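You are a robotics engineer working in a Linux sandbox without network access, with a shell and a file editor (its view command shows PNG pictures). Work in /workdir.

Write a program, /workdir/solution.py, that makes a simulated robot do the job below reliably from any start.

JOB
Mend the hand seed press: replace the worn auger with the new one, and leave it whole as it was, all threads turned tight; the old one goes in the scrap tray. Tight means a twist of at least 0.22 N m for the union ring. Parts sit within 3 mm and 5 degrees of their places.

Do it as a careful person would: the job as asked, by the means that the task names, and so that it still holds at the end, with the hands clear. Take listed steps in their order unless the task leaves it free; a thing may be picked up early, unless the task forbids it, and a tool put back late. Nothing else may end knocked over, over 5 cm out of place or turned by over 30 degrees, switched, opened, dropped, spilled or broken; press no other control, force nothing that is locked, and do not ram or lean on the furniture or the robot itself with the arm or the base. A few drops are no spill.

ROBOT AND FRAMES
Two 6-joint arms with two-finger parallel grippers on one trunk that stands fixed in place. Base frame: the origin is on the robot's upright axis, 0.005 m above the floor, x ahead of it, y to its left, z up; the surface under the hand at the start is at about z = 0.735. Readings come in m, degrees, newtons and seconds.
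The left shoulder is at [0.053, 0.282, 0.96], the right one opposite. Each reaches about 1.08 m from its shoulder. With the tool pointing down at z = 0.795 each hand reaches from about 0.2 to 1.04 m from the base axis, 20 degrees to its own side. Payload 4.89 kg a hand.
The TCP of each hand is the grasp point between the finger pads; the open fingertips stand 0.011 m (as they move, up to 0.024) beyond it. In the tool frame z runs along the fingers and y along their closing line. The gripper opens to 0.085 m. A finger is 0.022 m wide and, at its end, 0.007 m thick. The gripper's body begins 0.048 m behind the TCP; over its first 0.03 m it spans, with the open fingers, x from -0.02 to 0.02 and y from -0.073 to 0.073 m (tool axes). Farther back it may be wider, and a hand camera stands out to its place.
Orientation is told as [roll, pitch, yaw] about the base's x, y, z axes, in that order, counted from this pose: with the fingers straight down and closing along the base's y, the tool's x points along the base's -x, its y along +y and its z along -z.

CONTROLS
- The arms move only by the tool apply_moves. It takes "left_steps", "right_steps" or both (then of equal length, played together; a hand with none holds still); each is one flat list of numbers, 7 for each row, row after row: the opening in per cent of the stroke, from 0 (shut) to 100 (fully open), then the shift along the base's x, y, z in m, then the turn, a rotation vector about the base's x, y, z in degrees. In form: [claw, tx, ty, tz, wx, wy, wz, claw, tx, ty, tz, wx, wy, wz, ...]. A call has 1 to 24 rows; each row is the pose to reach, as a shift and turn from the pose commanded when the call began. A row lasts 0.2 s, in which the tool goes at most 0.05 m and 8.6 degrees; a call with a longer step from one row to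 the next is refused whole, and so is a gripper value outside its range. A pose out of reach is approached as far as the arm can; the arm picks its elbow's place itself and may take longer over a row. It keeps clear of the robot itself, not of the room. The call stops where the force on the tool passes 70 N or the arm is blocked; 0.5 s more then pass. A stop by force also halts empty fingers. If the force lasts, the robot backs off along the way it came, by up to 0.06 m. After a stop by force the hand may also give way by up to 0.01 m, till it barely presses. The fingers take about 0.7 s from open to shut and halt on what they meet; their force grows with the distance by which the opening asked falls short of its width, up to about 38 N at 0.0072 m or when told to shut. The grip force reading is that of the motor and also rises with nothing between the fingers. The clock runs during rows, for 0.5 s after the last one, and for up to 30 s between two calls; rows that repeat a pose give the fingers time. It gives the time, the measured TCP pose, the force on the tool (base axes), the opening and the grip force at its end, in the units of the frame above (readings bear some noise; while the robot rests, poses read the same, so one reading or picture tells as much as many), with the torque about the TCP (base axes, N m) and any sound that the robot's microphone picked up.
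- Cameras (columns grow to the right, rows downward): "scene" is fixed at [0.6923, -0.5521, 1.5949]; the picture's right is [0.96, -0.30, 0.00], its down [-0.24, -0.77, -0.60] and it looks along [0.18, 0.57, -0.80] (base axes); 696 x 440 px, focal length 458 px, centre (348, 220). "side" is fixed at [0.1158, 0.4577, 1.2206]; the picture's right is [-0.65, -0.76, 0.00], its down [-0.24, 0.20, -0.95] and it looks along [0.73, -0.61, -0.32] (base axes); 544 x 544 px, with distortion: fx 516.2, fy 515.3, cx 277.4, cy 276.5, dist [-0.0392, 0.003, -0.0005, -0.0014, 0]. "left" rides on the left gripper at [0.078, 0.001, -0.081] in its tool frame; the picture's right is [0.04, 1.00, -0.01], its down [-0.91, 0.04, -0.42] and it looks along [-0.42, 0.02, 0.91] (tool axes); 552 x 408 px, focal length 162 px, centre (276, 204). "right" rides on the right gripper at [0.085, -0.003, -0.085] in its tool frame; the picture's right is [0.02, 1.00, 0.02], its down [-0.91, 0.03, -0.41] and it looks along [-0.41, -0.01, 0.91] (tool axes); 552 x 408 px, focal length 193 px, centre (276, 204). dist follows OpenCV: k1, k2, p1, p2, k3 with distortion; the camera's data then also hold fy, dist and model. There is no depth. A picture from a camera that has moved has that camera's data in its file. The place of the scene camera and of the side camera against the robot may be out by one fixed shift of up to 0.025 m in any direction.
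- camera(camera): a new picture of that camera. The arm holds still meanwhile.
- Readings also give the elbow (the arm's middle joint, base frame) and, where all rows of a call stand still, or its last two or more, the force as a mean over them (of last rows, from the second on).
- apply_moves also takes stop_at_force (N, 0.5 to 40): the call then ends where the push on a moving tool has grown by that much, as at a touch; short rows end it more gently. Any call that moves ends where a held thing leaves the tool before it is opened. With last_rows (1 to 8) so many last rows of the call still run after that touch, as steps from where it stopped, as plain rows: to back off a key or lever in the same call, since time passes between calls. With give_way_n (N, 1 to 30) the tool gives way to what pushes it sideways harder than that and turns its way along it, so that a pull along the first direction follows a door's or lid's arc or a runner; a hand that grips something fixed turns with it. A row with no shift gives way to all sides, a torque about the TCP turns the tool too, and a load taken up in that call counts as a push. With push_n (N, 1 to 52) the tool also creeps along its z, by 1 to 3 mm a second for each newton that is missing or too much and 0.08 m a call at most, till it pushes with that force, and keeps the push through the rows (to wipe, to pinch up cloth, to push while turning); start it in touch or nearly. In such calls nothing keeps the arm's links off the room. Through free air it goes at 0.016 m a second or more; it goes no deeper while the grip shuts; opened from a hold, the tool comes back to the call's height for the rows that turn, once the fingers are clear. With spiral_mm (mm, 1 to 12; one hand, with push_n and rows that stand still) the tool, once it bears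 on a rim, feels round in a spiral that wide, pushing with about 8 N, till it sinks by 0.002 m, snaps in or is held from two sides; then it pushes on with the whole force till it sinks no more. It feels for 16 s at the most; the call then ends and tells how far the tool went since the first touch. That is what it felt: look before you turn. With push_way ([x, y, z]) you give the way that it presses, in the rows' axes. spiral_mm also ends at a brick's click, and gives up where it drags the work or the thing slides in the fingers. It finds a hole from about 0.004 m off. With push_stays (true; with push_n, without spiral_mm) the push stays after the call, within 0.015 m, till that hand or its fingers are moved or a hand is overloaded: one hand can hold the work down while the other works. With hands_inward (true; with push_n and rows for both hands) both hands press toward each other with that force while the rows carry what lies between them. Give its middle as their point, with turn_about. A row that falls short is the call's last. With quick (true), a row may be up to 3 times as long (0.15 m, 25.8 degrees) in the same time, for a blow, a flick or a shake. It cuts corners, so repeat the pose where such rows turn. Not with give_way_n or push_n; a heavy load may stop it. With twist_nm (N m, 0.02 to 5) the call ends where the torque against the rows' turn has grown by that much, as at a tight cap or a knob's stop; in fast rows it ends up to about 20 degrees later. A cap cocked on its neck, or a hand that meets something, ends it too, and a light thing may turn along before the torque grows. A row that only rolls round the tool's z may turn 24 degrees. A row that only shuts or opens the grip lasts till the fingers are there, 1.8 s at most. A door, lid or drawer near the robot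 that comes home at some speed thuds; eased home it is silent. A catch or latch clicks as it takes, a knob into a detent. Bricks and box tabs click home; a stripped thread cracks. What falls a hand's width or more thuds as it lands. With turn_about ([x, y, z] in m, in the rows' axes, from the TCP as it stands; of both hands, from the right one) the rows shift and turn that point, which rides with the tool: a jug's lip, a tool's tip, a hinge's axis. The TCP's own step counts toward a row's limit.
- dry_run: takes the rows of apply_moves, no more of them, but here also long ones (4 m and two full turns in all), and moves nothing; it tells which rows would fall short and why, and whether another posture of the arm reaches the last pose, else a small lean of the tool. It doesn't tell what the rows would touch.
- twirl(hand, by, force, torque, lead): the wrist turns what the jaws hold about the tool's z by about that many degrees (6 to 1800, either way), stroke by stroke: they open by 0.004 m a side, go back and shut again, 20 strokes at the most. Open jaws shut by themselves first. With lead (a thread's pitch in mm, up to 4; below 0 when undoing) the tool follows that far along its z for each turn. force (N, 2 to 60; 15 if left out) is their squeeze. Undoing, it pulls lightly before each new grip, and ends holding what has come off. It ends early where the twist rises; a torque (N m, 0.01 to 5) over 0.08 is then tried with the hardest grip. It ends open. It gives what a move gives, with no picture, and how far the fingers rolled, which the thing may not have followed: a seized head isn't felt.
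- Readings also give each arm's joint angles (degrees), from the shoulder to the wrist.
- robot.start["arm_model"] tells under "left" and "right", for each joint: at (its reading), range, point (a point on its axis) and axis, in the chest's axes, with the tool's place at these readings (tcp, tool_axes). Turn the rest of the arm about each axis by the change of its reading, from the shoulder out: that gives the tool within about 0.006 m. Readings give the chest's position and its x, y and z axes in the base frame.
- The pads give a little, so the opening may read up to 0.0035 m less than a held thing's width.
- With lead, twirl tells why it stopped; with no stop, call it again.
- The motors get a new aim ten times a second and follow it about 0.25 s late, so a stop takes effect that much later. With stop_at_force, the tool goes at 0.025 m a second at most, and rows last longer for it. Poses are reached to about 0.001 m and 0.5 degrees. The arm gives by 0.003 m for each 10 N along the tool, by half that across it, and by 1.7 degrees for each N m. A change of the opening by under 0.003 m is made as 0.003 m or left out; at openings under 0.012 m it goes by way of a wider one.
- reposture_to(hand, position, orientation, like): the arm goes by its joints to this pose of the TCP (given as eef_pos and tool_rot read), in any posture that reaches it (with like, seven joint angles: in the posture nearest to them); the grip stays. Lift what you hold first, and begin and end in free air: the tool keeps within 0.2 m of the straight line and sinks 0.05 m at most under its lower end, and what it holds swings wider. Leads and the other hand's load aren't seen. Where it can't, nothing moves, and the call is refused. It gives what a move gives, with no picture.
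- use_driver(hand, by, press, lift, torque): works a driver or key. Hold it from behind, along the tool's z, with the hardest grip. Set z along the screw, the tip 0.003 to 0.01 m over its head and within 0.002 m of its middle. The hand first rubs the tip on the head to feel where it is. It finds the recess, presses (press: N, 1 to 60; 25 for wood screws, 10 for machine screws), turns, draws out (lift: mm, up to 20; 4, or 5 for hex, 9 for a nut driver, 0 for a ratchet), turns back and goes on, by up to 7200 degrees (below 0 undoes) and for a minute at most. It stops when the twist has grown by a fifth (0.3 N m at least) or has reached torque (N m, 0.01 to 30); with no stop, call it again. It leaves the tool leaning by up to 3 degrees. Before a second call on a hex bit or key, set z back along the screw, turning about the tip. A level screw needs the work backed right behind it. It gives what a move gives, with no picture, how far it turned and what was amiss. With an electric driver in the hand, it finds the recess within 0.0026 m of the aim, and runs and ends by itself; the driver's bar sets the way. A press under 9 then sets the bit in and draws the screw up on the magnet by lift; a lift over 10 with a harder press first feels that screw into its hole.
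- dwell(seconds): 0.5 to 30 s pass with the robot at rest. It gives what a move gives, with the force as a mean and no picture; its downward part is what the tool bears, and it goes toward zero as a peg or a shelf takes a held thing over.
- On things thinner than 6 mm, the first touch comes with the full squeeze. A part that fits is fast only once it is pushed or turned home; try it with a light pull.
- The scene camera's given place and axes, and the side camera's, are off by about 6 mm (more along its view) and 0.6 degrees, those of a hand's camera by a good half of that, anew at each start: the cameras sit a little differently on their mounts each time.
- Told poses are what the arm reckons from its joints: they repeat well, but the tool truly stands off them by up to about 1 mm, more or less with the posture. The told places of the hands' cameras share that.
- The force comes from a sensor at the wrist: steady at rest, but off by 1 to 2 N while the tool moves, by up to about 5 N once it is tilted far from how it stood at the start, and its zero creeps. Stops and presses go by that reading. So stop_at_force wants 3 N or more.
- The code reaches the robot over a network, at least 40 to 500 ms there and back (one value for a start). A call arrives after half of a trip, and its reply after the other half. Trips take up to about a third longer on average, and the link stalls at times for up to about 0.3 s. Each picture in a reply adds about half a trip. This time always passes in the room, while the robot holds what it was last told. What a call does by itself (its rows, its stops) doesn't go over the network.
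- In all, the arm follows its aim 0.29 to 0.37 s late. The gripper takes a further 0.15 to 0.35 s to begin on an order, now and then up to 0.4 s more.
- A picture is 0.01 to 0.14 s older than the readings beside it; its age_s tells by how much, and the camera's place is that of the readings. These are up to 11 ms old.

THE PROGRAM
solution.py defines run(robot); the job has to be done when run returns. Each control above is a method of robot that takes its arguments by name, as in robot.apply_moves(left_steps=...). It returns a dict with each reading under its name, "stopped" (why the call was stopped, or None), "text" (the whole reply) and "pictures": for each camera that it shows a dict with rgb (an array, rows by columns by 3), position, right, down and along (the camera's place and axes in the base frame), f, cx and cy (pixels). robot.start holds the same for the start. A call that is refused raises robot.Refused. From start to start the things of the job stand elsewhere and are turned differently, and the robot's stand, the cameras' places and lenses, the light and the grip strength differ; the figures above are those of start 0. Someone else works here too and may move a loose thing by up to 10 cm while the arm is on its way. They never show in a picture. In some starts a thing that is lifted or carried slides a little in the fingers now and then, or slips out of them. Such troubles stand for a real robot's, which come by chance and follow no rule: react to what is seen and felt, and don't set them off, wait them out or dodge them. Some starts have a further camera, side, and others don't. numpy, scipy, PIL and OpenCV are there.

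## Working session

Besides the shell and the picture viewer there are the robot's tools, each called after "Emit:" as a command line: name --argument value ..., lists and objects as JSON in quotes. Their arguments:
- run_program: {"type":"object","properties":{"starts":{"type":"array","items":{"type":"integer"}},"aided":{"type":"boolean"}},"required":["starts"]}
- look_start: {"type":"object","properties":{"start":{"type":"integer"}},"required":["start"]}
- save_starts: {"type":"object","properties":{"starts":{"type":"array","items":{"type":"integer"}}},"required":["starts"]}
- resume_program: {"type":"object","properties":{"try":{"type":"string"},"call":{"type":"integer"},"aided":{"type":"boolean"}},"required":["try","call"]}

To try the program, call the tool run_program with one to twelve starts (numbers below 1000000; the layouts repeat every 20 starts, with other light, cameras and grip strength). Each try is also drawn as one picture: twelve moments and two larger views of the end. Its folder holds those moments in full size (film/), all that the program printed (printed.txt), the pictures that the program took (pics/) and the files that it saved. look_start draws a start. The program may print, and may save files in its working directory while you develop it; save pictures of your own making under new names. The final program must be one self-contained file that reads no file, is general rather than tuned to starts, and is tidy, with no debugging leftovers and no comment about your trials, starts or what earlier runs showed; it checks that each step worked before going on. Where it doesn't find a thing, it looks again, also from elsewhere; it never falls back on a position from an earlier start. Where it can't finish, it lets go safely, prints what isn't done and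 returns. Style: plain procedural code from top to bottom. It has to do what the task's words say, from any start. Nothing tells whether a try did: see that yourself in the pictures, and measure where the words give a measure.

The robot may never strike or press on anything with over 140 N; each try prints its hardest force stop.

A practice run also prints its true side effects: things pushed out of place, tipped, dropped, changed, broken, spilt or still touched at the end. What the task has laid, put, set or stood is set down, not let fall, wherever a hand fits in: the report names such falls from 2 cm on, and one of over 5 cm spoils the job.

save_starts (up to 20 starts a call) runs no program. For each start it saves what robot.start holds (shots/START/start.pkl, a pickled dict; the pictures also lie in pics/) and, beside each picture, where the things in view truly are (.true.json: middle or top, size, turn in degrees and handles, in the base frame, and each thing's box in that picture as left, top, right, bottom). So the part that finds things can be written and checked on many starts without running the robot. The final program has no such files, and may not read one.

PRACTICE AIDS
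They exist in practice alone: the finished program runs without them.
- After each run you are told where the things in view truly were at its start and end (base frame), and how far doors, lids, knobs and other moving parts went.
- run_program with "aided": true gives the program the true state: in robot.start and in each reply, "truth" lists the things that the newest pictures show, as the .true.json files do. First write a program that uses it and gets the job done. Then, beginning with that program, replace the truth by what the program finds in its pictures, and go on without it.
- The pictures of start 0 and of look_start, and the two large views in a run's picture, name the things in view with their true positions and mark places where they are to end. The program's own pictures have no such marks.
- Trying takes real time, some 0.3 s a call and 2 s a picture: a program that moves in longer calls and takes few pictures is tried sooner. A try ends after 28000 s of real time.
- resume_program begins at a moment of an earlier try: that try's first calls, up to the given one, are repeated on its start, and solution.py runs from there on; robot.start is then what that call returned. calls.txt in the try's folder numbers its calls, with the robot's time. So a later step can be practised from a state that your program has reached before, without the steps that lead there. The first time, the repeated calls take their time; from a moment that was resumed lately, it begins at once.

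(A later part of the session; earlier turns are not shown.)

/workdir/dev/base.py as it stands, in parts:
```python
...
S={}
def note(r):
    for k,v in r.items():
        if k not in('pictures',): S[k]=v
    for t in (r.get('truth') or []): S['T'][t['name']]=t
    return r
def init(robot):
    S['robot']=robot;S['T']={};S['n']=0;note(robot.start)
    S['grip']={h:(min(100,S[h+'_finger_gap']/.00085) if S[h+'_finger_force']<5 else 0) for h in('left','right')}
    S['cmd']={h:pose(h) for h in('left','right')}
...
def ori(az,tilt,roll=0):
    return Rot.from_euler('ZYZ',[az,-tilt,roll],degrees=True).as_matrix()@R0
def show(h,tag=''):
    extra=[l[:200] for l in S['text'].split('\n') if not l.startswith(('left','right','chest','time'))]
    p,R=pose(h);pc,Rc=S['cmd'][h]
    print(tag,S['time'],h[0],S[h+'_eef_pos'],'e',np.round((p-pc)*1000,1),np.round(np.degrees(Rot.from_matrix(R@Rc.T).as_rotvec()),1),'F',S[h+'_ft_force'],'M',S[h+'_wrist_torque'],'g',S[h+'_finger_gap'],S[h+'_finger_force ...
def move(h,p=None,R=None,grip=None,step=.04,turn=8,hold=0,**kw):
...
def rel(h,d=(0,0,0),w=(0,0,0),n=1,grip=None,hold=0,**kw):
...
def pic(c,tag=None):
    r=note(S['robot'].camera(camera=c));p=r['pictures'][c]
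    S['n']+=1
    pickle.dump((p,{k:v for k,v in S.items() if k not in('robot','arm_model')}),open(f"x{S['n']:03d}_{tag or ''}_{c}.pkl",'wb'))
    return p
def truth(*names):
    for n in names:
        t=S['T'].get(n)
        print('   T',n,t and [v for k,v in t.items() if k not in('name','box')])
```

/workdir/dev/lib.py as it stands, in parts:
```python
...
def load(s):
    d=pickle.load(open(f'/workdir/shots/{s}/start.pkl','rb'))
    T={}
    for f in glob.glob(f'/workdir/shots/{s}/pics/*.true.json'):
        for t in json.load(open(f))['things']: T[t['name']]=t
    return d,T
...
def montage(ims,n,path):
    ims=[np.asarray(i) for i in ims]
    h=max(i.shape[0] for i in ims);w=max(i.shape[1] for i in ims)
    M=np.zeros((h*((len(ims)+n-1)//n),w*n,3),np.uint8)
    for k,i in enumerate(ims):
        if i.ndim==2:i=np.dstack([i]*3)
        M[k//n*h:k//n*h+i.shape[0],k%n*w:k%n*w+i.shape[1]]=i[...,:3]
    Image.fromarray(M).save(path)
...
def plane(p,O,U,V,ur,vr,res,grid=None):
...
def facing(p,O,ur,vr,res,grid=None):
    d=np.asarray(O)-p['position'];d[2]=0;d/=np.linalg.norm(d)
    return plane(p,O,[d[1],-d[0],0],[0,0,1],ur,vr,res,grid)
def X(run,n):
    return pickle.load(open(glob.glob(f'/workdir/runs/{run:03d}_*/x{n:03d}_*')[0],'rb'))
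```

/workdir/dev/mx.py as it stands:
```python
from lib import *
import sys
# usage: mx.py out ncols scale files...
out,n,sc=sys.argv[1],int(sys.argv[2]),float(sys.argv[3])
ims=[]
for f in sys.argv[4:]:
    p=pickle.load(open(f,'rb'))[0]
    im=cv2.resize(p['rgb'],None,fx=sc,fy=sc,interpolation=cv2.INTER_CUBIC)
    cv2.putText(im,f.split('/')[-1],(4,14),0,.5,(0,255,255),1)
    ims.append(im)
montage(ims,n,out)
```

```bash
cd /workdir && cut -c1-200 runs/005*/printed.txt | head -22; python3 dev/mx.py dev/a.png 4 0.9 runs/005*/x0*
```

```text
 267.8 r [0.6411, 0.0238, 0.8663] e [ 0.2  0.5 -0.4] [ 0.1 -0.1 -0.1] F [1.3, 1.1, 0.1] M [0.04, 0.24, 0.1] g 0.0853 0.1
 270.9 r [0.669, 0.0726, 0.9801] e [0.  0.3 0.1] [-0.2 -0.1 -0. ] F [-0.1, -0.1, 0.5] M [0.02, -0.03, 0.01] g 0.0853 0.0
 272.9 r [0.6692, 0.0727, 0.8903] e [0.2 0.4 0.3] [-0.1 -0.1 -0. ] F [-0.1, -0.9, 0.2] M [0.12, -0.01, 0.03] g 0.0853 0.2
grip 275.6 r [0.6691, 0.0726, 0.8904] e [0.1 0.3 0.4] [-0.1 -0.1 -0. ] F [0.2, -1.3, 0.3] M [0.18, 0.01, 0.02] g 0.0331 25.1
up1 278.6 r [0.6692, 0.0725, 0.8998] e [ 0.2  0.2 -0.2] [-0.1 -0.1 -0. ] F [0.0, -0.3, -5.0] M [0.04, 0.0, 0.0] g 0.0331 25.0
up2 281.3 r [0.6695, 0.0725, 0.9299] e [ 0.5  0.2 -0.1] [-0.1 -0.1 -0. ] F [-0.3, -0.1, -4.4] M [0.0, -0.04, 0.0] g 0.0331 24.3
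   T union ring [[0.669, 0.072, 0.854], [0.057, 0.057, 0.021], 154.0, 0, [0.843, 0.864]]
   T press barrel [[0.669, 0.072, 0.907], [0.043, 0.043, 0.106], -87.0, 0, [0.854, 0.96]]
   T worn auger None
up3 285.2 r [0.6692, 0.0722, 1.0299] e [ 0.2 -0.1 -0.1] [-0.1 -0.1 -0. ] F [0.3, -0.5, -4.1] M [0.08, 0.03, 0.02] g 0.0331 25.3
   T union ring [[0.669, 0.072, 0.954], [0.057, 0.057, 0.021], 154.0, 0, [0.943, 0.964]]
   T press barrel [[0.669, 0.072, 1.007], [0.043, 0.043, 0.106], -87.0, 0, [0.954, 1.06]]
   T worn auger [[0.669, 0.072, 0.826], [0.022, 0.022, 0.134], -88.0, 0, [0.759, 0.893]]
 289.0 r [0.5998, -0.3504, 1.0301] e [-0.2 -0.4  0.1] [-0.1 -0.1 -0. ] F [0.4, -0.1, -4.1] M [0.01, 0.02, 0.01] g 0.0331 24.9
 291.5 l [0.6189, 0.072, 0.9808] e [-0.1 -0.3  0.8] [ 0.1 -0.1 -0. ] F [-1.5, -1.8, 2.1] M [0.26, 0.12, 0.14] g 0.0853 0.0
 293.5 l [0.6391, 0.0722, 0.8701] e [ 0.1 -0.1  0.1] [-0.  -0.1 -0.1] F [-1.4, -2.1, 2.6] M [0.27, 0.19, 0.2] g 0.0853 0.0
dict_keys(['new auger', 'press barrel', 'union ring', 'scrap', 'auger holder', 'scrap tray', 'press leaflet', 'worn auger'])
   T worn auger [[0.669, 0.072, 0.826], [0.022, 0.022, 0.134], -88.0, 0, [0.759, 0.893]]
 296.7 l [0.6391, 0.0719, 0.97] e [ 0.1 -0.4  0. ] [-0.1 -0.   0.1] F [0.1, -1.1, 0.1] M [0.2, 0.02, -0.02] g 0.0853 0.0
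 298.6 l [0.6687, 0.0719, 0.8898] e [-0.3 -0.4 -0.2] [-0.1 -0.   0.1] F [-0.6, -0.7, 0.0] M [0.12, -0.07, 0.01] g 0.0853 0.1
grip 301.1 l [0.6688, 0.0718, 0.8898] e [-0.2 -0.5 -0.2] [-0.1 -0.   0.1] F [-0.5, -0.8, 0.5] M [0.13, -0.05, -0.01] g 0.022 24.9
   T worn auger [[0.669, 0.072, 0.826], [0.022, 0.022, 0.134], -88.0, 0, [0.759, 0.893]]
```

View /workdir/dev/a.png

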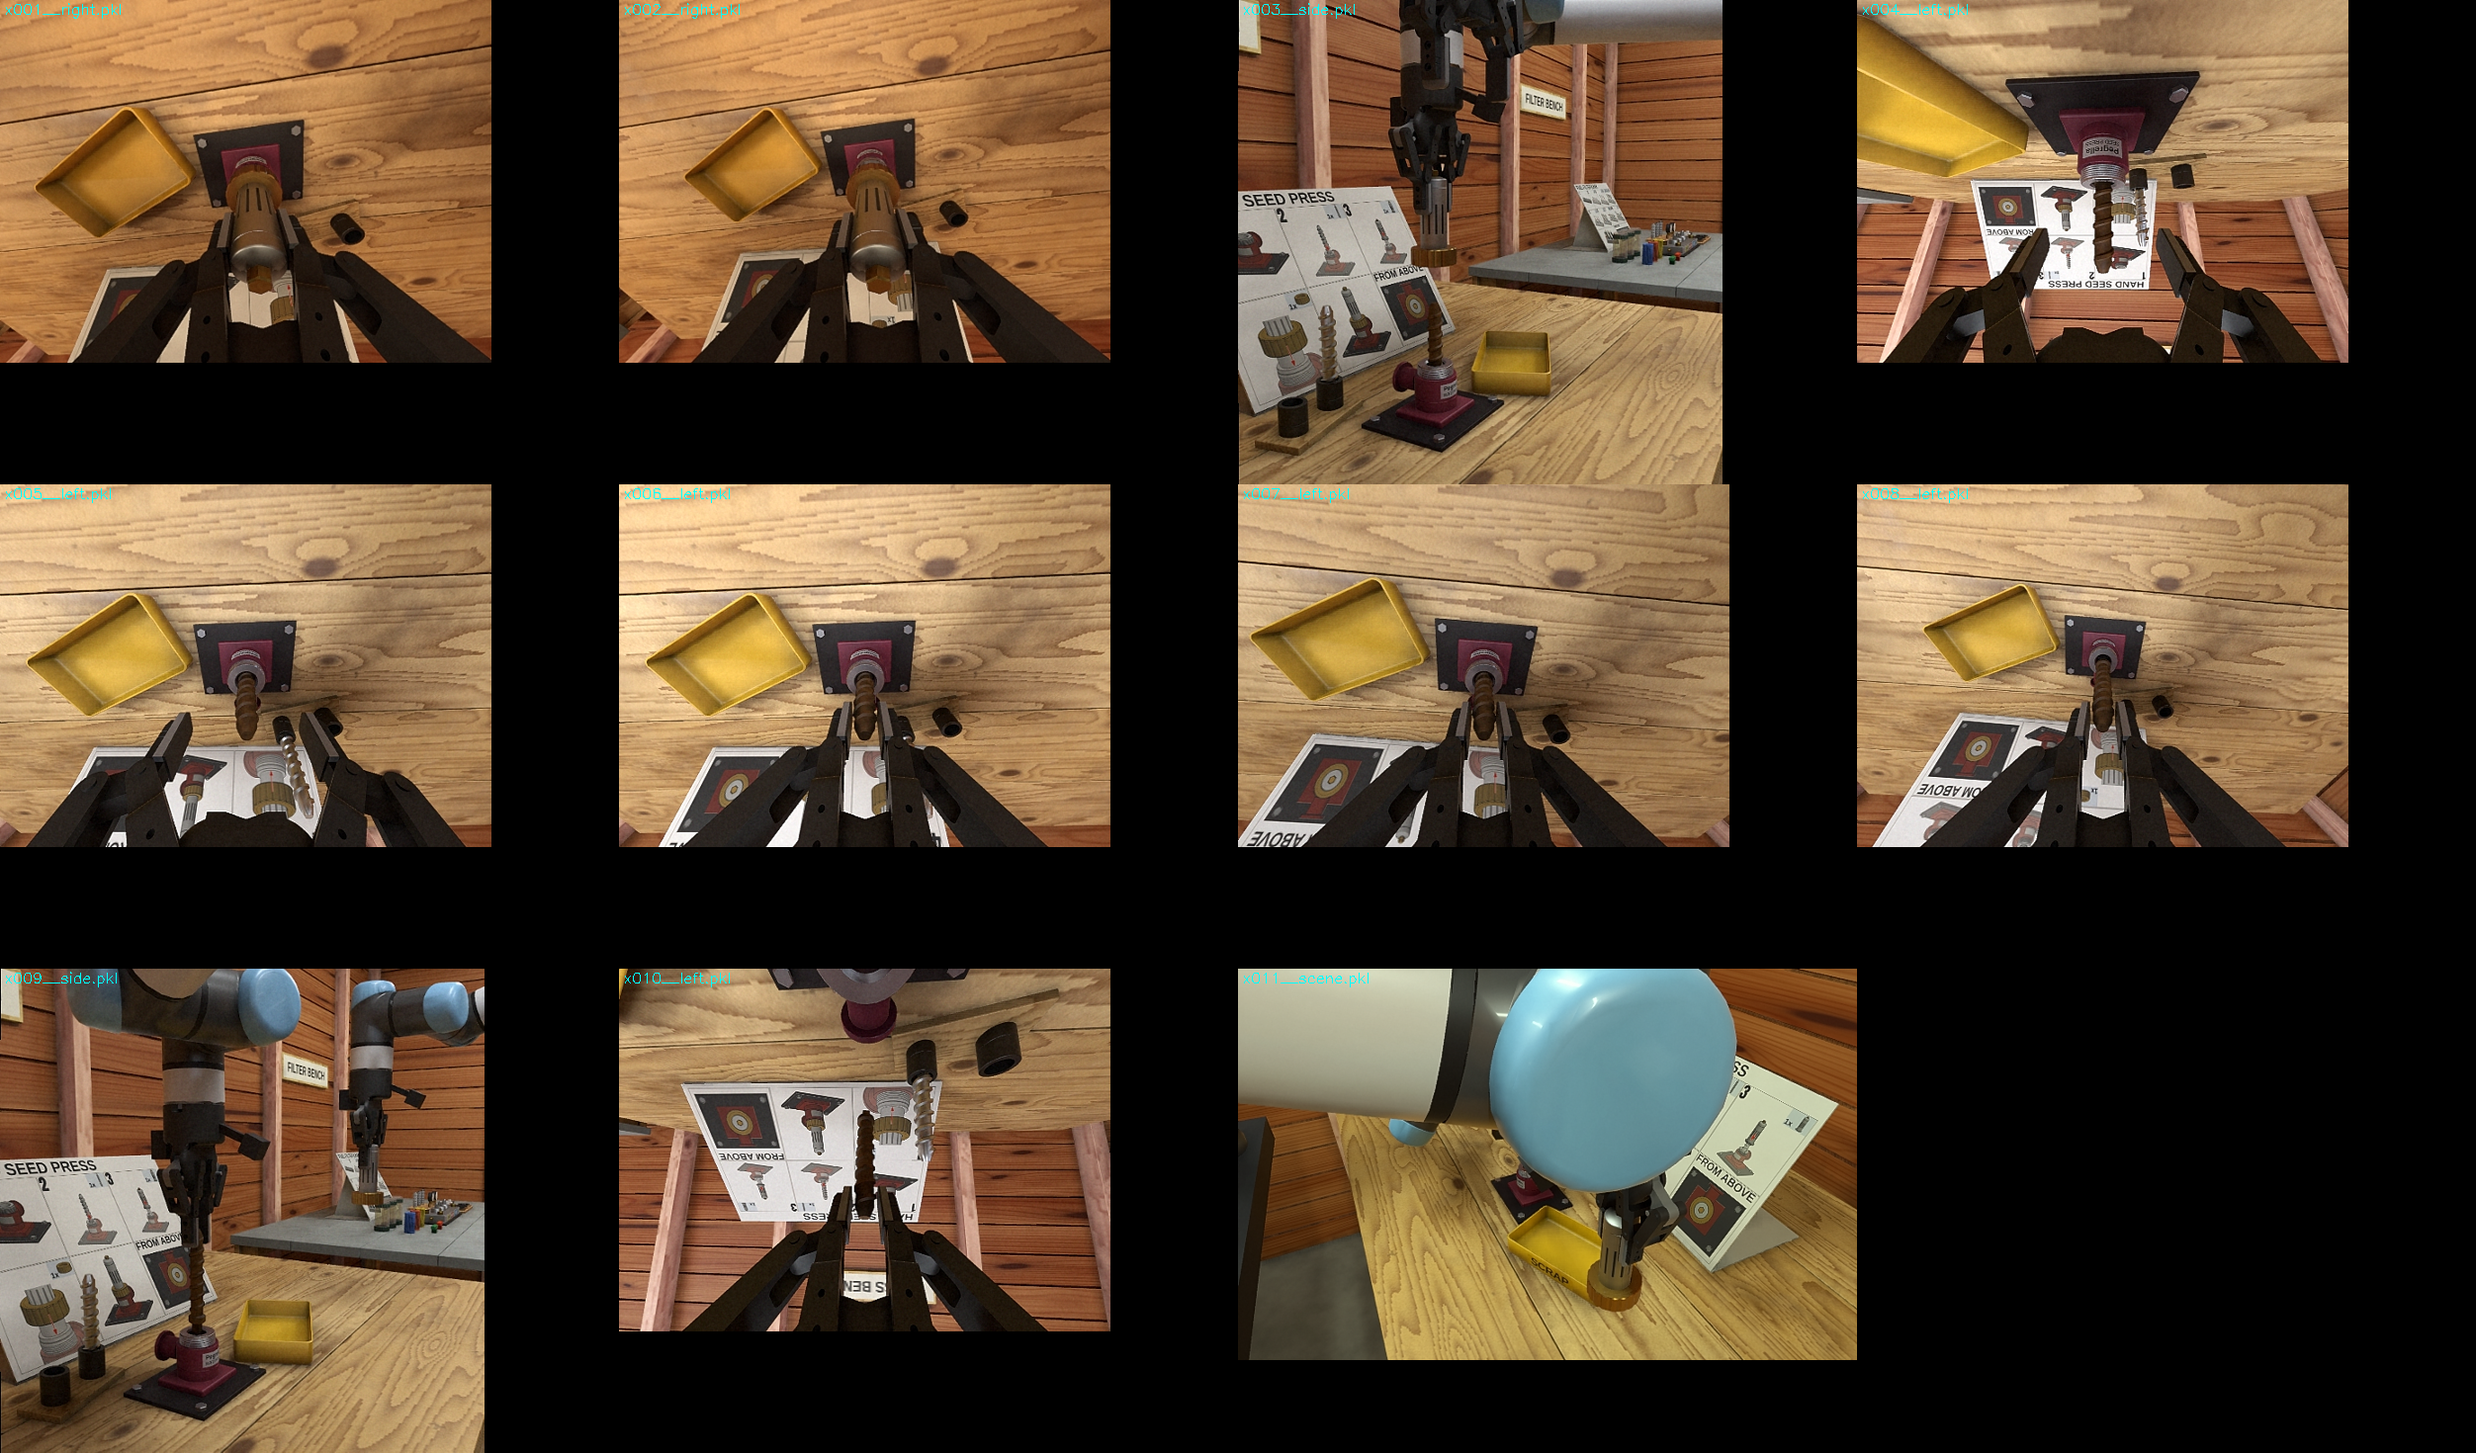

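```bash
cd /workdir && tail -1 runs/005*/calls.txt; cat > dev/e5.py <<'E'
def run(robot):
    init(robot)
    h='left'
    c=np.array([.669,.0723,0]);Z=np.array([0,0,1.])
    move(h,c+[0.07,0,1.0],ori(0,60));
    move(h,c+[0.078,0,.97],ori(0,0));
    move(h,c+[0.078,0,.955],ori(0,0),hold=1);pic(h)
    move(h,c+Z*.96,ori(40,0),hold=2);show(h);pic(h);truth('worn auger')
    for dx in (.001,.002,.003,.005,-.002,-.003):
        move(h,c+[dx,0,.95],hold=2);show(h,f'dx {dx}')
        rel(h,d=(0,0,-.035),n=14,stop_at_force=4);show(h,'  down')
        move(h,c+[dx,0,.95])
    move(h,c+[0,0,.95],hold=2);pic(h);truth('worn auger')
    rel(h,d=(0,0,-.07),n=24,stop_at_force=4);show(h,'  down');pic(h);truth('worn auger')
    for k in range(4):
        rel(h,w=(0,0,-25),n=10,push_n=5,twist_nm=.12);show(h,'turn');pic(h);truth('worn auger')
        if S['stopped']:break
    rel(h,d=(0,0,-.02),n=10,stop_at_force=8);show(h,'  down');pic(h);truth('worn auger')
    rel(h,grip=70);pic(h);truth('worn auger')
    move(h,c+Z*1.0)
    move(h,[.55,.35,1.05],ori(0,0))
    h='right'
    move(h,c+Z*1.0,ori(0,0),hold=2)
    for dx in (.003,.006,-.004,0):
        move(h,c+[dx,0,.99],hold=2);show(h,f'dx {dx}')
        rel(h,d=(0,0,-.105),n=24,stop_at_force=5);show(h,'  down');pic(h);truth('press barrel','union ring')
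        if dx: move(h,c+[dx,0,.99])
    rel(h,d=(0,0,-.02),n=10,stop_at_force=8);show(h,'  down');pic(h);truth('press barrel','union ring')
    rel(h,grip=100);pic(h);truth('press barrel','union ring')
    move(h,c+Z*.98)
    R=ori(60,53);g=c+Z*.825
    move(h,g-.09*R[:,2],R)
    op=(.057+.012)/.085*100
    for k in range(26):
        move(h,g,R,hold=1)
        rel(h,grip=0);M0=S[h+'_wrist_torque']
        rel(h,d=(0,0,-.001),w=(0,0,-70),n=14,hold=2,twist_nm=.3);show(h,f' {k} {M0[2]}');st=S['stopped']
        if st: note(robot.dwell(seconds=1));show(h,'dwell')
        rel(h,grip=op);show(h,'   open');pic(h);truth('union ring')
        g[2]-=.0004
        if st:break
E
cat dev/base.py dev/e5.py > solution.py
```

```text
163 321.6 s camera
```

Emit:
resume_program --try "005_start1" --call 163 --aided true

```text
start 1: the program ran to its end; ended at 655 s after 160 calls; force stops 2, the hardest at 70 N; side effects: none; picture: runs/006_start1/film.png
truly, at the start (base frame, m): new auger middle [0.792, 0.14, 0.82], turned -179.0 degrees; press barrel middle [0.669, 0.072, 0.867], turned -88.0 degrees; union ring middle [0.669, 0.072, 0.814], turned -88.0 degrees; scrap top [0.665, -0.125, 0.746], turned -63.0 degrees; scrap tray middle [0.665, -0.125, 0.76], turned -63.0 degrees
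truly, at the end (base frame, m): new auger middle [0.792, 0.14, 0.82], turned -179.0 degrees; press barrel middle [0.669, 0.073, 0.867], turned -84.0 degrees; union ring middle [0.669, 0.072, 0.814], turned -68.0 degrees; worn auger middle [0.71, 0.221, 0.753], turned 32.0 degrees; scrap top [0.665, -0.125, 0.746], turned -63.0 degrees; auger holder middle [0.782, 0.177, 0.765], turned -75.0 degrees; scrap tray middle [0.665, -0.125, 0.76], turned -63.0 degrees; press leaflet middle [0.968, -0.023, 0.885], turned -89.0 degrees
at 70 N
   T union ring [[0.669, 0.072, 0.816], [0.057, 0.057, 0.021], -100.0, 0, [0.806, 0.827]]
 14 0.12 603.5 r [0.6664, 0.073, 0.8192] e [-2.6  0.7  0.8] [ 0.2  0.6 -0.2] F [-0.5, 5.6, 3.7] M [0.39, -0.02, 0.13] g 0.0565 24.8 stops so far: 2, the hardest at 70 N
   open 605.9 r [0.6664, 0.073, 0.8192] e [-2.6  0.7  0.8] [ 0.2  0.6 -0.3] F [-2.4, 0.0, 1.9] M [0.09, 0.17, 0.05] g 0.0695 0.1 stops so far: 2, the hardest at 70 N
   T union ring [[0.669, 0.072, 0.816], [0.057, 0.057, 0.021], -170.0, 0, [0.805, 0.826]]
 15 0.11 615.5 r [0.6667, 0.0729, 0.8186] e [-2.3  0.6  0.6] [ 0.1  0.3 -0.2] F [0.5, 4.2, 4.3] M [0.03, 0.08, 0.05] g 0.0562 24.3 stops so far: 2, the hardest at 70 N
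   open 617.5 r [0.6666, 0.0729, 0.8185] e [-2.4  0.6  0.5] [ 0.1  0.3 -0.2] F [-2.9, 0.8, 1.9] M [0.0, 0.14, -0.02] g 0.0695 0.1 stops so far: 2, the hardest at 70 N
   T union ring [[0.669, 0.072, 0.815], [0.057, 0.057, 0.021], 121.0, 0, [0.805, 0.826]]
 16 0.15 627.5 r [0.6666, 0.0729, 0.818] e [-2.4  0.6  0.4] [ 0.1  0.4 -0.3] F [1.1, 8.8, 4.3] M [-0.03, 0.12, 0.0] g 0.0572 24.7 stops so far: 2, the hardest at 70 N
   open 629.4 r [0.6666, 0.073, 0.8179] e [-2.4  0.7  0.3] [ 0.1  0.4 -0.4] F [-1.8, 0.9, 1.2] M [-0.01, 0.17, -0.07] g 0.0695 0.1 stops so far: 2, the hardest at 70 N
   T union ring [[0.669, 0.072, 0.815], [0.057, 0.057, 0.021], 52.0, 0, [0.804, 0.825]]
 17 0.16 639.4 r [0.6664, 0.0729, 0.8182] e [-2.6  0.6  1. ] [ 0.1  0.5 -0.3] F [-0.8, 6.1, 3.2] M [0.16, 0.07, 0.05] g 0.0565 24.7 stops so far: 2, the hardest at 70 N
   open 641.4 r [0.6664, 0.073, 0.8182] e [-2.6  0.7  1. ] [ 0.1  0.5 -0.4] F [-2.2, 0.2, 1.7] M [0.05, 0.18, 0.01] g 0.0691 0.1 stops so far: 2, the hardest at 70 N
   T union ring [[0.669, 0.072, 0.815], [0.057, 0.057, 0.021], -18.0, 0, [0.804, 0.825]]
 18 0.14 650.7 r [0.6663, 0.0723, 0.8175] e [-2.7  0.   0.5] [-0.1  0.2 -0. ] F [-0.3, 1.5, 3.0] M [-0.01, 0.23, -0.35] g 0.0554 24.5 stops so far: 2, the hardest at 70 N stopped in row 12 (right hand): the torque grew by the amount asked; the commanded pose is now the measured one
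dwell 652.6 r [0.6663, 0.0723, 0.8175] e [-2.7  0.   0.5] [-0.1  0.1  0.1] F [-1.2, 2.1, 1.8] M [0.05, 0.19, -0.2] g 0.0554 24.5 stops so far: 2, the hardest at 70 N
   open 654.1 r [0.6663, 0.0722, 0.8175] e [-2.7 -0.1  0.5] [-0.1  0.1  0.6] F [-1.3, 0.6, 1.8] M [0.01, 0.26, -0.05] g 0.0691 0.0 stops so far: 2, the hardest at 70 N
   T union ring [[0.669, 0.072, 0.814], [0.057, 0.057, 0.021], -68.0, 0, [0.804, 0.825]]
```

```bash
cd /workdir && sed 's/stopped in row \([0-9]*\) ([a-z]* hand): the force on the tool changed.*/STOPF \1/' runs/006*/printed.txt | cut -c1-330 | head -58
```

```text
 330.2 l [0.6687, 0.0724, 0.9602] e [-0.3  0.1  0.2] [ 0.3 -0.   0. ] F [0.4, -1.0, -2.5] M [0.2, 0.04, -0.03] g 0.022 24.7
   T worn auger [[0.661, 0.066, 0.898], [0.022, 0.022, 0.134], -50.0, 13, [0.83, 0.965]]
dx 0.001 332.3 l [0.6697, 0.072, 0.9502] e [-0.3 -0.3  0.2] [ 0.3 -0.  -0.1] F [-0.6, -0.3, -1.9] M [0.06, -0.09, 0.0] g 0.022 24.1
  down 334.2 l [0.6697, 0.0721, 0.9432] e [-0.3 -0.2  0. ] [ 0.3 -0.  -0.1] F [-0.4, -0.8, -1.9] M [0.16, -0.07, 0.01] g 0.022 24.8 STOPF 5
dx 0.002 336.9 l [0.6709, 0.0729, 0.95] e [-0.1  0.6  0. ] [ 0.3 -0.  -0.1] F [-0.3, -1.0, -2.6] M [0.16, -0.09, -0.01] g 0.022 24.9
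  down 338.7 l [0.6708, 0.0729, 0.9443] e [-0.2  0.6  0. ] [ 0.3 -0.  -0.1] F [0.1, -1.0, -1.8] M [0.18, 0.01, 0.0] g 0.022 24.2 STOPF 5
dx 0.003 341.5 l [0.6724, 0.0724, 0.95] e [0.4 0.1 0. ] [ 0.3 -0.  -0.1] F [-0.5, -1.0, -2.2] M [0.16, -0.07, -0.01] g 0.022 24.6
  down 343.3 l [0.6715, 0.0726, 0.9443] e [-0.5  0.3  0. ] [ 0.3 -0.  -0.1] F [-0.1, -0.4, -1.6] M [0.11, -0.01, 0.0] g 0.022 24.1 STOPF 5
dx 0.005 346.1 l [0.6733, 0.073, 0.9497] e [-0.7  0.7 -0.3] [ 0.3 -0.  -0.1] F [-0.3, -1.2, -2.6] M [0.2, -0.07, -0.01] g 0.022 24.5
  down 347.8 l [0.6736, 0.073, 0.9443] e [-0.4  0.7  0. ] [ 0.3 -0.  -0.1] F [-0.3, -1.1, -2.4] M [0.19, -0.05, -0.02] g 0.022 24.5 STOPF 4
dx -0.002 350.4 l [0.667, 0.0726, 0.9499] e [ 0.   0.3 -0.1] [ 0.3 -0.  -0.1] F [-0.7, -0.8, -2.3] M [0.18, -0.12, -0.03] g 0.022 24.6
  down 353.2 l [0.6669, 0.0724, 0.9322] e [-0.1  0.1  0. ] [ 0.3 -0.  -0.1] F [-0.2, -0.8, -1.8] M [0.16, -0.05, 0.0] g 0.022 24.6 STOPF 10
dx -0.003 355.9 l [0.6659, 0.0727, 0.9499] e [-0.1  0.4 -0.1] [ 0.3 -0.  -0.1] F [-0.3, -0.7, -2.5] M [0.13, -0.04, -0.01] g 0.022 24.7
  down 358.6 l [0.666, 0.0726, 0.932] e [0.  0.3 0. ] [ 0.3 -0.  -0.1] F [0.1, -0.5, -1.5] M [0.15, 0.03, -0.01] g 0.022 25.3 STOPF 9
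   T worn auger [[0.659, 0.066, 0.887], [0.022, 0.022, 0.134], -52.0, 15, [0.819, 0.954]]
  down 364.4 l [0.6692, 0.0725, 0.9315] e [0.2 0.2 0. ] [ 0.3 -0.  -0.1] F [-0.8, -0.7, -1.9] M [0.13, -0.15, -0.02] g 0.022 25.0 STOPF 9
   T worn auger [[0.66, 0.065, 0.869], [0.022, 0.022, 0.134], -52.0, 16, [0.802, 0.936]]
turn 368.6 l [0.6689, 0.0721, 0.9311] e [0. 0. 0.] [0. 0. 0.] F [0.5, -1.6, 2.7] M [0.05, 0.05, 0.01] g 0.022 25.0
   T worn auger [[0.657, 0.068, 0.869], [0.022, 0.022, 0.134], -77.0, 17, [0.801, 0.936]]
turn 372.1 l [0.6686, 0.0723, 0.9284] e [0. 0. 0.] [0. 0. 0.] F [-0.7, -1.1, -2.3] M [0.24, 0.03, -0.02] g 0.022 25.2
   T worn auger [[0.654, 0.074, 0.867], [0.022, 0.022, 0.134], -103.0, 20, [0.8, 0.934]]
turn 375.6 l [0.669, 0.0725, 0.9171] e [0. 0. 0.] [0. 0. 0.] F [-0.7, -0.7, -1.8] M [0.21, -0.02, -0.01] g 0.022 25.1
   T worn auger [[0.655, 0.082, 0.856], [0.022, 0.022, 0.134], -127.0, 23, [0.79, 0.922]]
turn 379.0 l [0.6686, 0.0726, 0.9069] e [0. 0. 0.] [0. 0. 0.] F [-1.3, -0.2, -1.4] M [0.12, -0.07, -0.01] g 0.022 24.5
   T worn auger [[0.659, 0.089, 0.847], [0.022, 0.022, 0.134], -152.0, 26, [0.781, 0.912]]
  down 382.5 l [0.6688, 0.0731, 0.8868] e [ 0.2  0.5 -0.1] [ 0.1 -0.1  0. ] F [-1.0, 0.4, 0.5] M [0.27, -0.11, 0.0] g 0.022 24.6
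   T worn auger [[0.657, 0.094, 0.83], [0.022, 0.022, 0.134], -153.0, 34, [0.768, 0.892]]
   T worn auger [[0.71, 0.221, 0.753], [0.022, 0.022, 0.134], 32.0, 90, [0.741, 0.765]]
dx 0.003 394.4 r [0.6716, 0.0728, 0.9904] e [-0.4  0.5  0.4] [-0.1 -0.1 -0. ] F [-0.3, -0.2, -4.4] M [0.03, -0.06, 0.03] g 0.0331 24.9
  down 400.3 r [0.6723, 0.0728, 0.8915] e [0.3 0.5 0. ] [-0.1 -0.1 -0. ] F [-0.5, 0.4, -2.4] M [-0.07, -0.07, 0.01] g 0.0331 24.6 STOPF 24
   T press barrel [[0.671, 0.073, 0.869], [0.043, 0.043, 0.106], -87.0, 4, [0.814, 0.923]]
   T union ring [[0.669, 0.072, 0.822], [0.057, 0.057, 0.021], 153.0, 0, [0.811, 0.832]]
dx 0.006 403.6 r [0.6713, 0.0725, 0.9441] e [-1.9  0.2  0.1] [-0.3  0.3 -0.1] F [0.7, 0.4, 7.2] M [0.01, 0.09, 0.04] g 0.0 15.5 stops so far: 2, the hardest at 70 N stopped in row 3 (right hand): the force on the tool passed its limit at 70 N (the readings are from after the stop); the commanded pose is now the measured one
  down 405.0 r [0.6714, 0.0725, 0.9453] e [-1.8  0.2  0. ] [-0.1  0.3 -0.1] F [0.4, -0.3, 0.3] M [0.04, 0.05, 0.02] g 0.0 20.0 stops so far: 2, the hardest at 70 N STOPF 3
   T press barrel [[0.669, 0.073, 0.867], [0.043, 0.043, 0.106], -84.0, 0, [0.815, 0.92]]
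   T union ring [[0.669, 0.072, 0.822], [0.057, 0.057, 0.021], 153.0, 0, [0.811, 0.832]]
dx -0.004 408.4 r [0.6621, 0.0712, 0.9884] e [-2.9 -1.1 -1.6] [-0.6  0.5 -0.1] F [0.7, 0.0, 0.1] M [0.0, 0.09, 0.0] g 0.0 19.6 stops so far: 2, the hardest at 70 N
  down 411.8 r [0.6624, 0.0715, 0.9442] e [-2.6 -0.8  0. ] [-0.6  0.5 -0.1] F [0.0, -0.3, 0.7] M [0.04, -0.01, 0.03] g 0.0 20.0 stops so far: 2, the hardest at 70 N STOPF 12
   T press barrel [[0.669, 0.073, 0.867], [0.043, 0.043, 0.106], -84.0, 0, [0.814, 0.92]]
   T union ring [[0.669, 0.072, 0.822], [0.057, 0.057, 0.021], 153.0, 0, [0.811, 0.832]]
dx 0 415.1 r [0.6661, 0.0712, 0.9899] e [-2.9 -1.1 -0.1] [-0.6  0.5 -0.1] F [-0.8, -0.4, 0.1] M [0.06, -0.12, 0.02] g 0.0 19.9 stops so far: 2, the hardest at 70 N
  down 418.6 r [0.666, 0.0717, 0.9443] e [-3.  -0.6  0. ] [-0.6  0.5 -0.1] F [0.0, 0.4, 1.2] M [-0.05, 0.0, 0.03] g 0.0 20.2 stops so far: 2, the hardest at 70 N STOPF 13
   T press barrel [[0.669, 0.073, 0.867], [0.043, 0.043, 0.106], -84.0, 0, [0.814, 0.92]]
   T union ring [[0.669, 0.072, 0.822], [0.057, 0.057, 0.021], 153.0, 0, [0.811, 0.832]]
  down 420.7 r [0.6659, 0.0717, 0.9443] e [-3.1 -0.6  0. ] [-0.6  0.5 -0.1] F [-1.0, -0.4, 4.2] M [-0.04, -0.02, 0.04] g 0.0 20.3 stops so far: 2, the hardest at 70 N STOPF 4
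   T press barrel [[0.669, 0.073, 0.867], [0.043, 0.043, 0.106], -84.0, 0, [0.814, 0.92]]
   T union ring [[0.669, 0.072, 0.822], [0.057, 0.057, 0.021], 153.0, 0, [0.811, 0.832]]
   T press barrel [[0.669, 0.073, 0.867], [0.043, 0.043, 0.106], -84.0, 0, [0.815, 0.92]]
   T union ring [[0.669, 0.072, 0.822], [0.057, 0.057, 0.021], 153.0, 0, [0.811, 0.832]]
 0 0.11 436.4 r [0.6663, 0.0728, 0.8244] e [-2.7  0.5  0.4] [ 0.1  0.5 -0.1] F [-1.5, 6.9, 3.1] M [0.0, 0.24, -0.02] g 0.0569 24.7 stops so far: 2, the hardest at 70 N
   open 439.0 r [0.6663, 0.0729, 0.8244] e [-2.7  0.6  0.4] [ 0.1  0.5 -0.2] F [-1.9, 0.5, 1.2] M [0.02, 0.13, -0.01] g 0.0695 0.0 stops so far: 2, the hardest at 70 N
   T union ring [[0.669, 0.072, 0.821], [0.057, 0.057, 0.021], 84.0, 0, [0.811, 0.832]]
 1 0.11 449.0 r [0.6664, 0.0728, 0.8244] e [-2.6  0.5  0.8] [ 0.1  0.4 -0.3] F [-1.8, 6.8, 2.9] M [-0.05, 0.25, 0.01] g 0.0569 24.1 stops so far: 2, the hardest at 70 N
   open 450.9 r [0.6664, 0.0729, 0.8245] e [-2.6  0.6  0.9] [ 0.   0.4 -0.4] F [-2.4, 0.4, 1.6] M [0.05, 0.14, 0.01] g 0.0695 0.0 stops so far: 2, the hardest at 70 N
   T union ring [[0.669, 0.072, 0.821], [0.057, 0.057, 0.021], 15.0, 0, [0.81, 0.831]]
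 2 0.06 460.9 r [0.6663, 0.0731, 0.8241] e [-2.7  0.8  0.9] [ 0.1  0.4 -0.3] F [-1.2, 7.3, 4.3] M [-0.06, 0.17, 0.04] g 0.0551 24.5 stops so far: 2, the hardest at 70 N
   open 463.2 r [0.6662, 0.0732, 0.8241] e [-2.8  0.9  0.9] [ 0.1  0.4 -0.4] F [-2.8, 0.5, 1.2] M [0.03, 0.07, -0.02] g 0.0688 0.0 stops so far: 2, the hardest at 70 N
   T union ring [[0.669, 0.072, 0.82], [0.057, 0.057, 0.021], -55.0, 0, [0.81, 0.831]]
```

Emit:
save_starts --starts '[20,21,22,23,24,25,26,27,28,29,30,31,32,33,34,35,36,37,38,39]'

```text
shots/20: start.pkl, pics/000_scene.true.json, pics/000_right.true.json, pics/000_left.true.json, pics/000_side.true.json
shots/21: start.pkl, pics/000_scene.true.json, pics/000_right.true.json, pics/000_left.true.json, pics/000_side.true.json
shots/22: start.pkl, pics/000_scene.true.json, pics/000_right.true.json, pics/000_left.true.json, pics/000_side.true.json
shots/23: start.pkl, pics/000_scene.true.json, pics/000_right.true.json, pics/000_left.true.json, pics/000_side.true.json
shots/24: start.pkl, pics/000_scene.true.json, pics/000_right.true.json, pics/000_left.true.json, pics/000_side.true.json
shots/25: start.pkl, pics/000_scene.true.json, pics/000_right.true.json, pics/000_left.true.json, pics/000_side.true.json
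shots/26: start.pkl, pics/000_scene.true.json, pics/000_right.true.json, pics/000_left.true.json, pics/000_side.true.json
shots/27: start.pkl, pics/000_scene.true.json, pics/000_right.true.json, pics/000_left.true.json, pics/000_side.true.json
shots/28: start.pkl, pics/000_scene.true.json, pics/000_right.true.json, pics/000_left.true.json, pics/000_side.true.json
shots/29: start.pkl, pics/000_scene.true.json, pics/000_right.true.json, pics/000_left.true.json, pics/000_side.true.json
shots/30: start.pkl, pics/000_scene.true.json, pics/000_right.true.json, pics/000_left.true.json, pics/000_side.true.json
shots/31: start.pkl, pics/000_scene.true.json, pics/000_right.true.json, pics/000_left.true.json, pics/000_side.true.json
shots/32: start.pkl, pics/000_scene.true.json, pics/000_right.true.json, pics/000_left.true.json, pics/000_side.true.json
shots/33: start.pkl, pics/000_scene.true.json, pics/000_right.true.json, pics/000_left.true.json, pics/000_side.true.json
shots/34: start.pkl, pics/000_scene.true.json, pics/000_right.true.json, pics/000_left.true.json, pics/000_side.true.json
shots/35: start.pkl, pics/000_scene.true.json, pics/000_right.true.json, pics/000_left.true.json, pics/000_side.true.json
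shots/36: start.pkl, pics/000_scene.true.json, pics/000_right.true.json, pics/000_left.true.json, pics/000_side.true.json
shots/37: start.pkl, pics/000_scene.true.json, pics/000_right.true.json, pics/000_left.true.json, pics/000_side.true.json
shots/38: start.pkl, pics/000_scene.true.json, pics/000_right.true.json, pics/000_left.true.json, pics/000_side.true.json
shots/39: start.pkl, pics/000_scene.true.json, pics/000_right.true.json, pics/000_left.true.json, pics/000_side.true.json
```

```bash
cd /workdir && cat > dev/t3.py <<'E'
from lib import *
for s0 in range(20):
  for s in (s0,s0+20):
    d,T=load(s)
    c=np.array(T['union ring']['centre']);a=np.array(T['new auger']['centre'])-c;t=np.array(T['scrap']['top'])-c
    print(s,len(d['pictures']),c,T['new auger']['size'][2],'aug d %.3f az %d'%(np.hypot(*a[:2]),np.degrees(np.arctan2(-a[1],-a[0]))),T['new auger']['yaw'],'tray d %.3f az %d'%(np.hypot(*t[:2]),np.degrees(np.arctan2(-t[1],-t[0]))),end=' | ')
  print()
d,T=load(6);O=np.array(T['union ring']['centre']);O[2]=T['scrap']['top'][2]-.004
a=facing(d['pictures']['side'],O,(-.08,.08),(-.02,.19),.0003,.01)
p,S=X(5,4);b=facing(p,[.669,.0723,.742],(-.08,.08),(-.02,.19),.0003,.01)
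p,S=X(6,1);c=plane(p,[.669,.0723,.815],[0,-1,0],[1,0,0],(-.04,.04),(-.04,.065),.00015,.01)
montage([a,b,c],3,'/workdir/dev/a.png')
E
python3 dev/t3.py
```

```text
0 4 [0.774 0.044 0.812] 0.143 aug d 0.213 az -95 -170.0 tray d 0.236 az 72 | 20 4 [0.774 0.044 0.812] 0.143 aug d 0.213 az -95 -170.0 tray d 0.236 az 72 | 
1 4 [0.669 0.072 0.814] 0.134 aug d 0.141 az -151 -179.0 tray d 0.197 az 88 | 21 4 [0.669 0.072 0.814] 0.134 aug d 0.141 az -151 -179.0 tray d 0.197 az 88 | 
2 4 [ 0.77  -0.031  0.808] 0.136 aug d 0.162 az -50 7.0 tray d 0.249 az 81 | 22 4 [ 0.77  -0.031  0.808] 0.136 aug d 0.162 az -50 7.0 tray d 0.249 az 81 | 
3 4 [ 0.744 -0.066  0.821] 0.14 aug d 0.231 az -111 118.0 tray d 0.251 az 82 | 23 4 [ 0.744 -0.066  0.821] 0.14 aug d 0.231 az -111 118.0 tray d 0.251 az 82 | 
4 4 [0.755 0.045 0.808] 0.133 aug d 0.137 az -80 171.0 tray d 0.244 az 66 | 24 4 [0.755 0.045 0.808] 0.133 aug d 0.137 az -80 171.0 tray d 0.244 az 66 | 
5 4 [ 0.75  -0.039  0.821] 0.137 aug d 0.212 az -85 38.0 tray d 0.247 az 68 | 25 4 [ 0.75  -0.039  0.821] 0.137 aug d 0.212 az -85 38.0 tray d 0.247 az 68 | 
6 4 [ 0.793 -0.056  0.807] 0.123 aug d 0.145 az -156 112.0 tray d 0.219 az 88 | 26 4 [ 0.793 -0.056  0.807] 0.123 aug d 0.146 az -155 112.0 tray d 0.219 az 88 | 
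7 4 [0.83  0.112 0.814] 0.129 aug d 0.116 az -15 138.0 tray d 0.234 az 70 | 27 4 [0.83  0.112 0.814] 0.129 aug d 0.116 az -15 138.0 tray d 0.234 az 70 | 
8 4 [0.786 0.027 0.814] 0.125 aug d 0.132 az -92 -87.0 tray d 0.208 az 100 | 28 4 [0.786 0.027 0.814] 0.125 aug d 0.132 az -92 -87.0 tray d 0.208 az 100 | 
9 4 [ 0.802 -0.008  0.821] 0.136 aug d 0.198 az -104 174.0 tray d 0.238 az 68 | 29 4 [ 0.802 -0.008  0.821] 0.136 aug d 0.198 az -104 174.0 tray d 0.238 az 68 | 
10 4 [ 0.805 -0.044  0.817] 0.134 aug d 0.186 az -88 -33.0 tray d 0.218 az 76 | 30 4 [ 0.805 -0.044  0.817] 0.134 aug d 0.186 az -88 -33.0 tray d 0.218 az 76 | 
11 4 [0.8   0.102 0.823] 0.136 aug d 0.150 az -95 173.0 tray d 0.195 az 103 | 31 4 [0.8   0.102 0.823] 0.136 aug d 0.150 az -95 173.0 tray d 0.195 az 103 | 
12 4 [0.813 0.125 0.81 ] 0.134 aug d 0.172 az -83 -75.0 tray d 0.272 az 68 | 32 4 [0.813 0.125 0.81 ] 0.134 aug d 0.172 az -83 -75.0 tray d 0.272 az 68 | 
13 4 [ 0.705 -0.002  0.814] 0.132 aug d 0.184 az -107 29.0 tray d 0.208 az 65 | 33 4 [ 0.705 -0.002  0.814] 0.132 aug d 0.184 az -107 29.0 tray d 0.208 az 65 | 
14 4 [0.804 0.154 0.803] 0.125 aug d 0.187 az -77 3.0 tray d 0.247 az 108 | 34 4 [0.804 0.154 0.803] 0.125 aug d 0.187 az -77 3.0 tray d 0.247 az 108 | 
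15 4 [0.659 0.175 0.799] 0.124 aug d 0.218 az -119 47.0 tray d 0.196 az 63 | 35 4 [0.659 0.175 0.799] 0.124 aug d 0.218 az -119 47.0 tray d 0.196 az 63 | 
16 4 [0.832 0.027 0.816] 0.141 aug d 0.145 az -147 148.0 tray d 0.250 az 76 | 36 4 [0.832 0.027 0.816] 0.141 aug d 0.145 az -147 148.0 tray d 0.250 az 76 | 
17 4 [ 0.689 -0.034  0.81 ] 0.143 aug d 0.175 az -99 158.0 tray d 0.289 az 81 | 37 4 [ 0.689 -0.034  0.81 ] 0.143 aug d 0.176 az -99 158.0 tray d 0.290 az 81 | 
18 4 [0.832 0.14  0.814] 0.137 aug d 0.197 az -83 -99.0 tray d 0.274 az 66 | 38 4 [0.832 0.14  0.814] 0.137 aug d 0.197 az -83 -99.0 tray d 0.274 az 66 | 
19 4 [ 0.726 -0.008  0.819] 0.143 aug d 0.170 az -46 39.0 tray d 0.237 az 63 | 39 4 [ 0.726 -0.008  0.819] 0.143 aug d 0.170 az -46 39.0 tray d 0.237 az 63 | 
```

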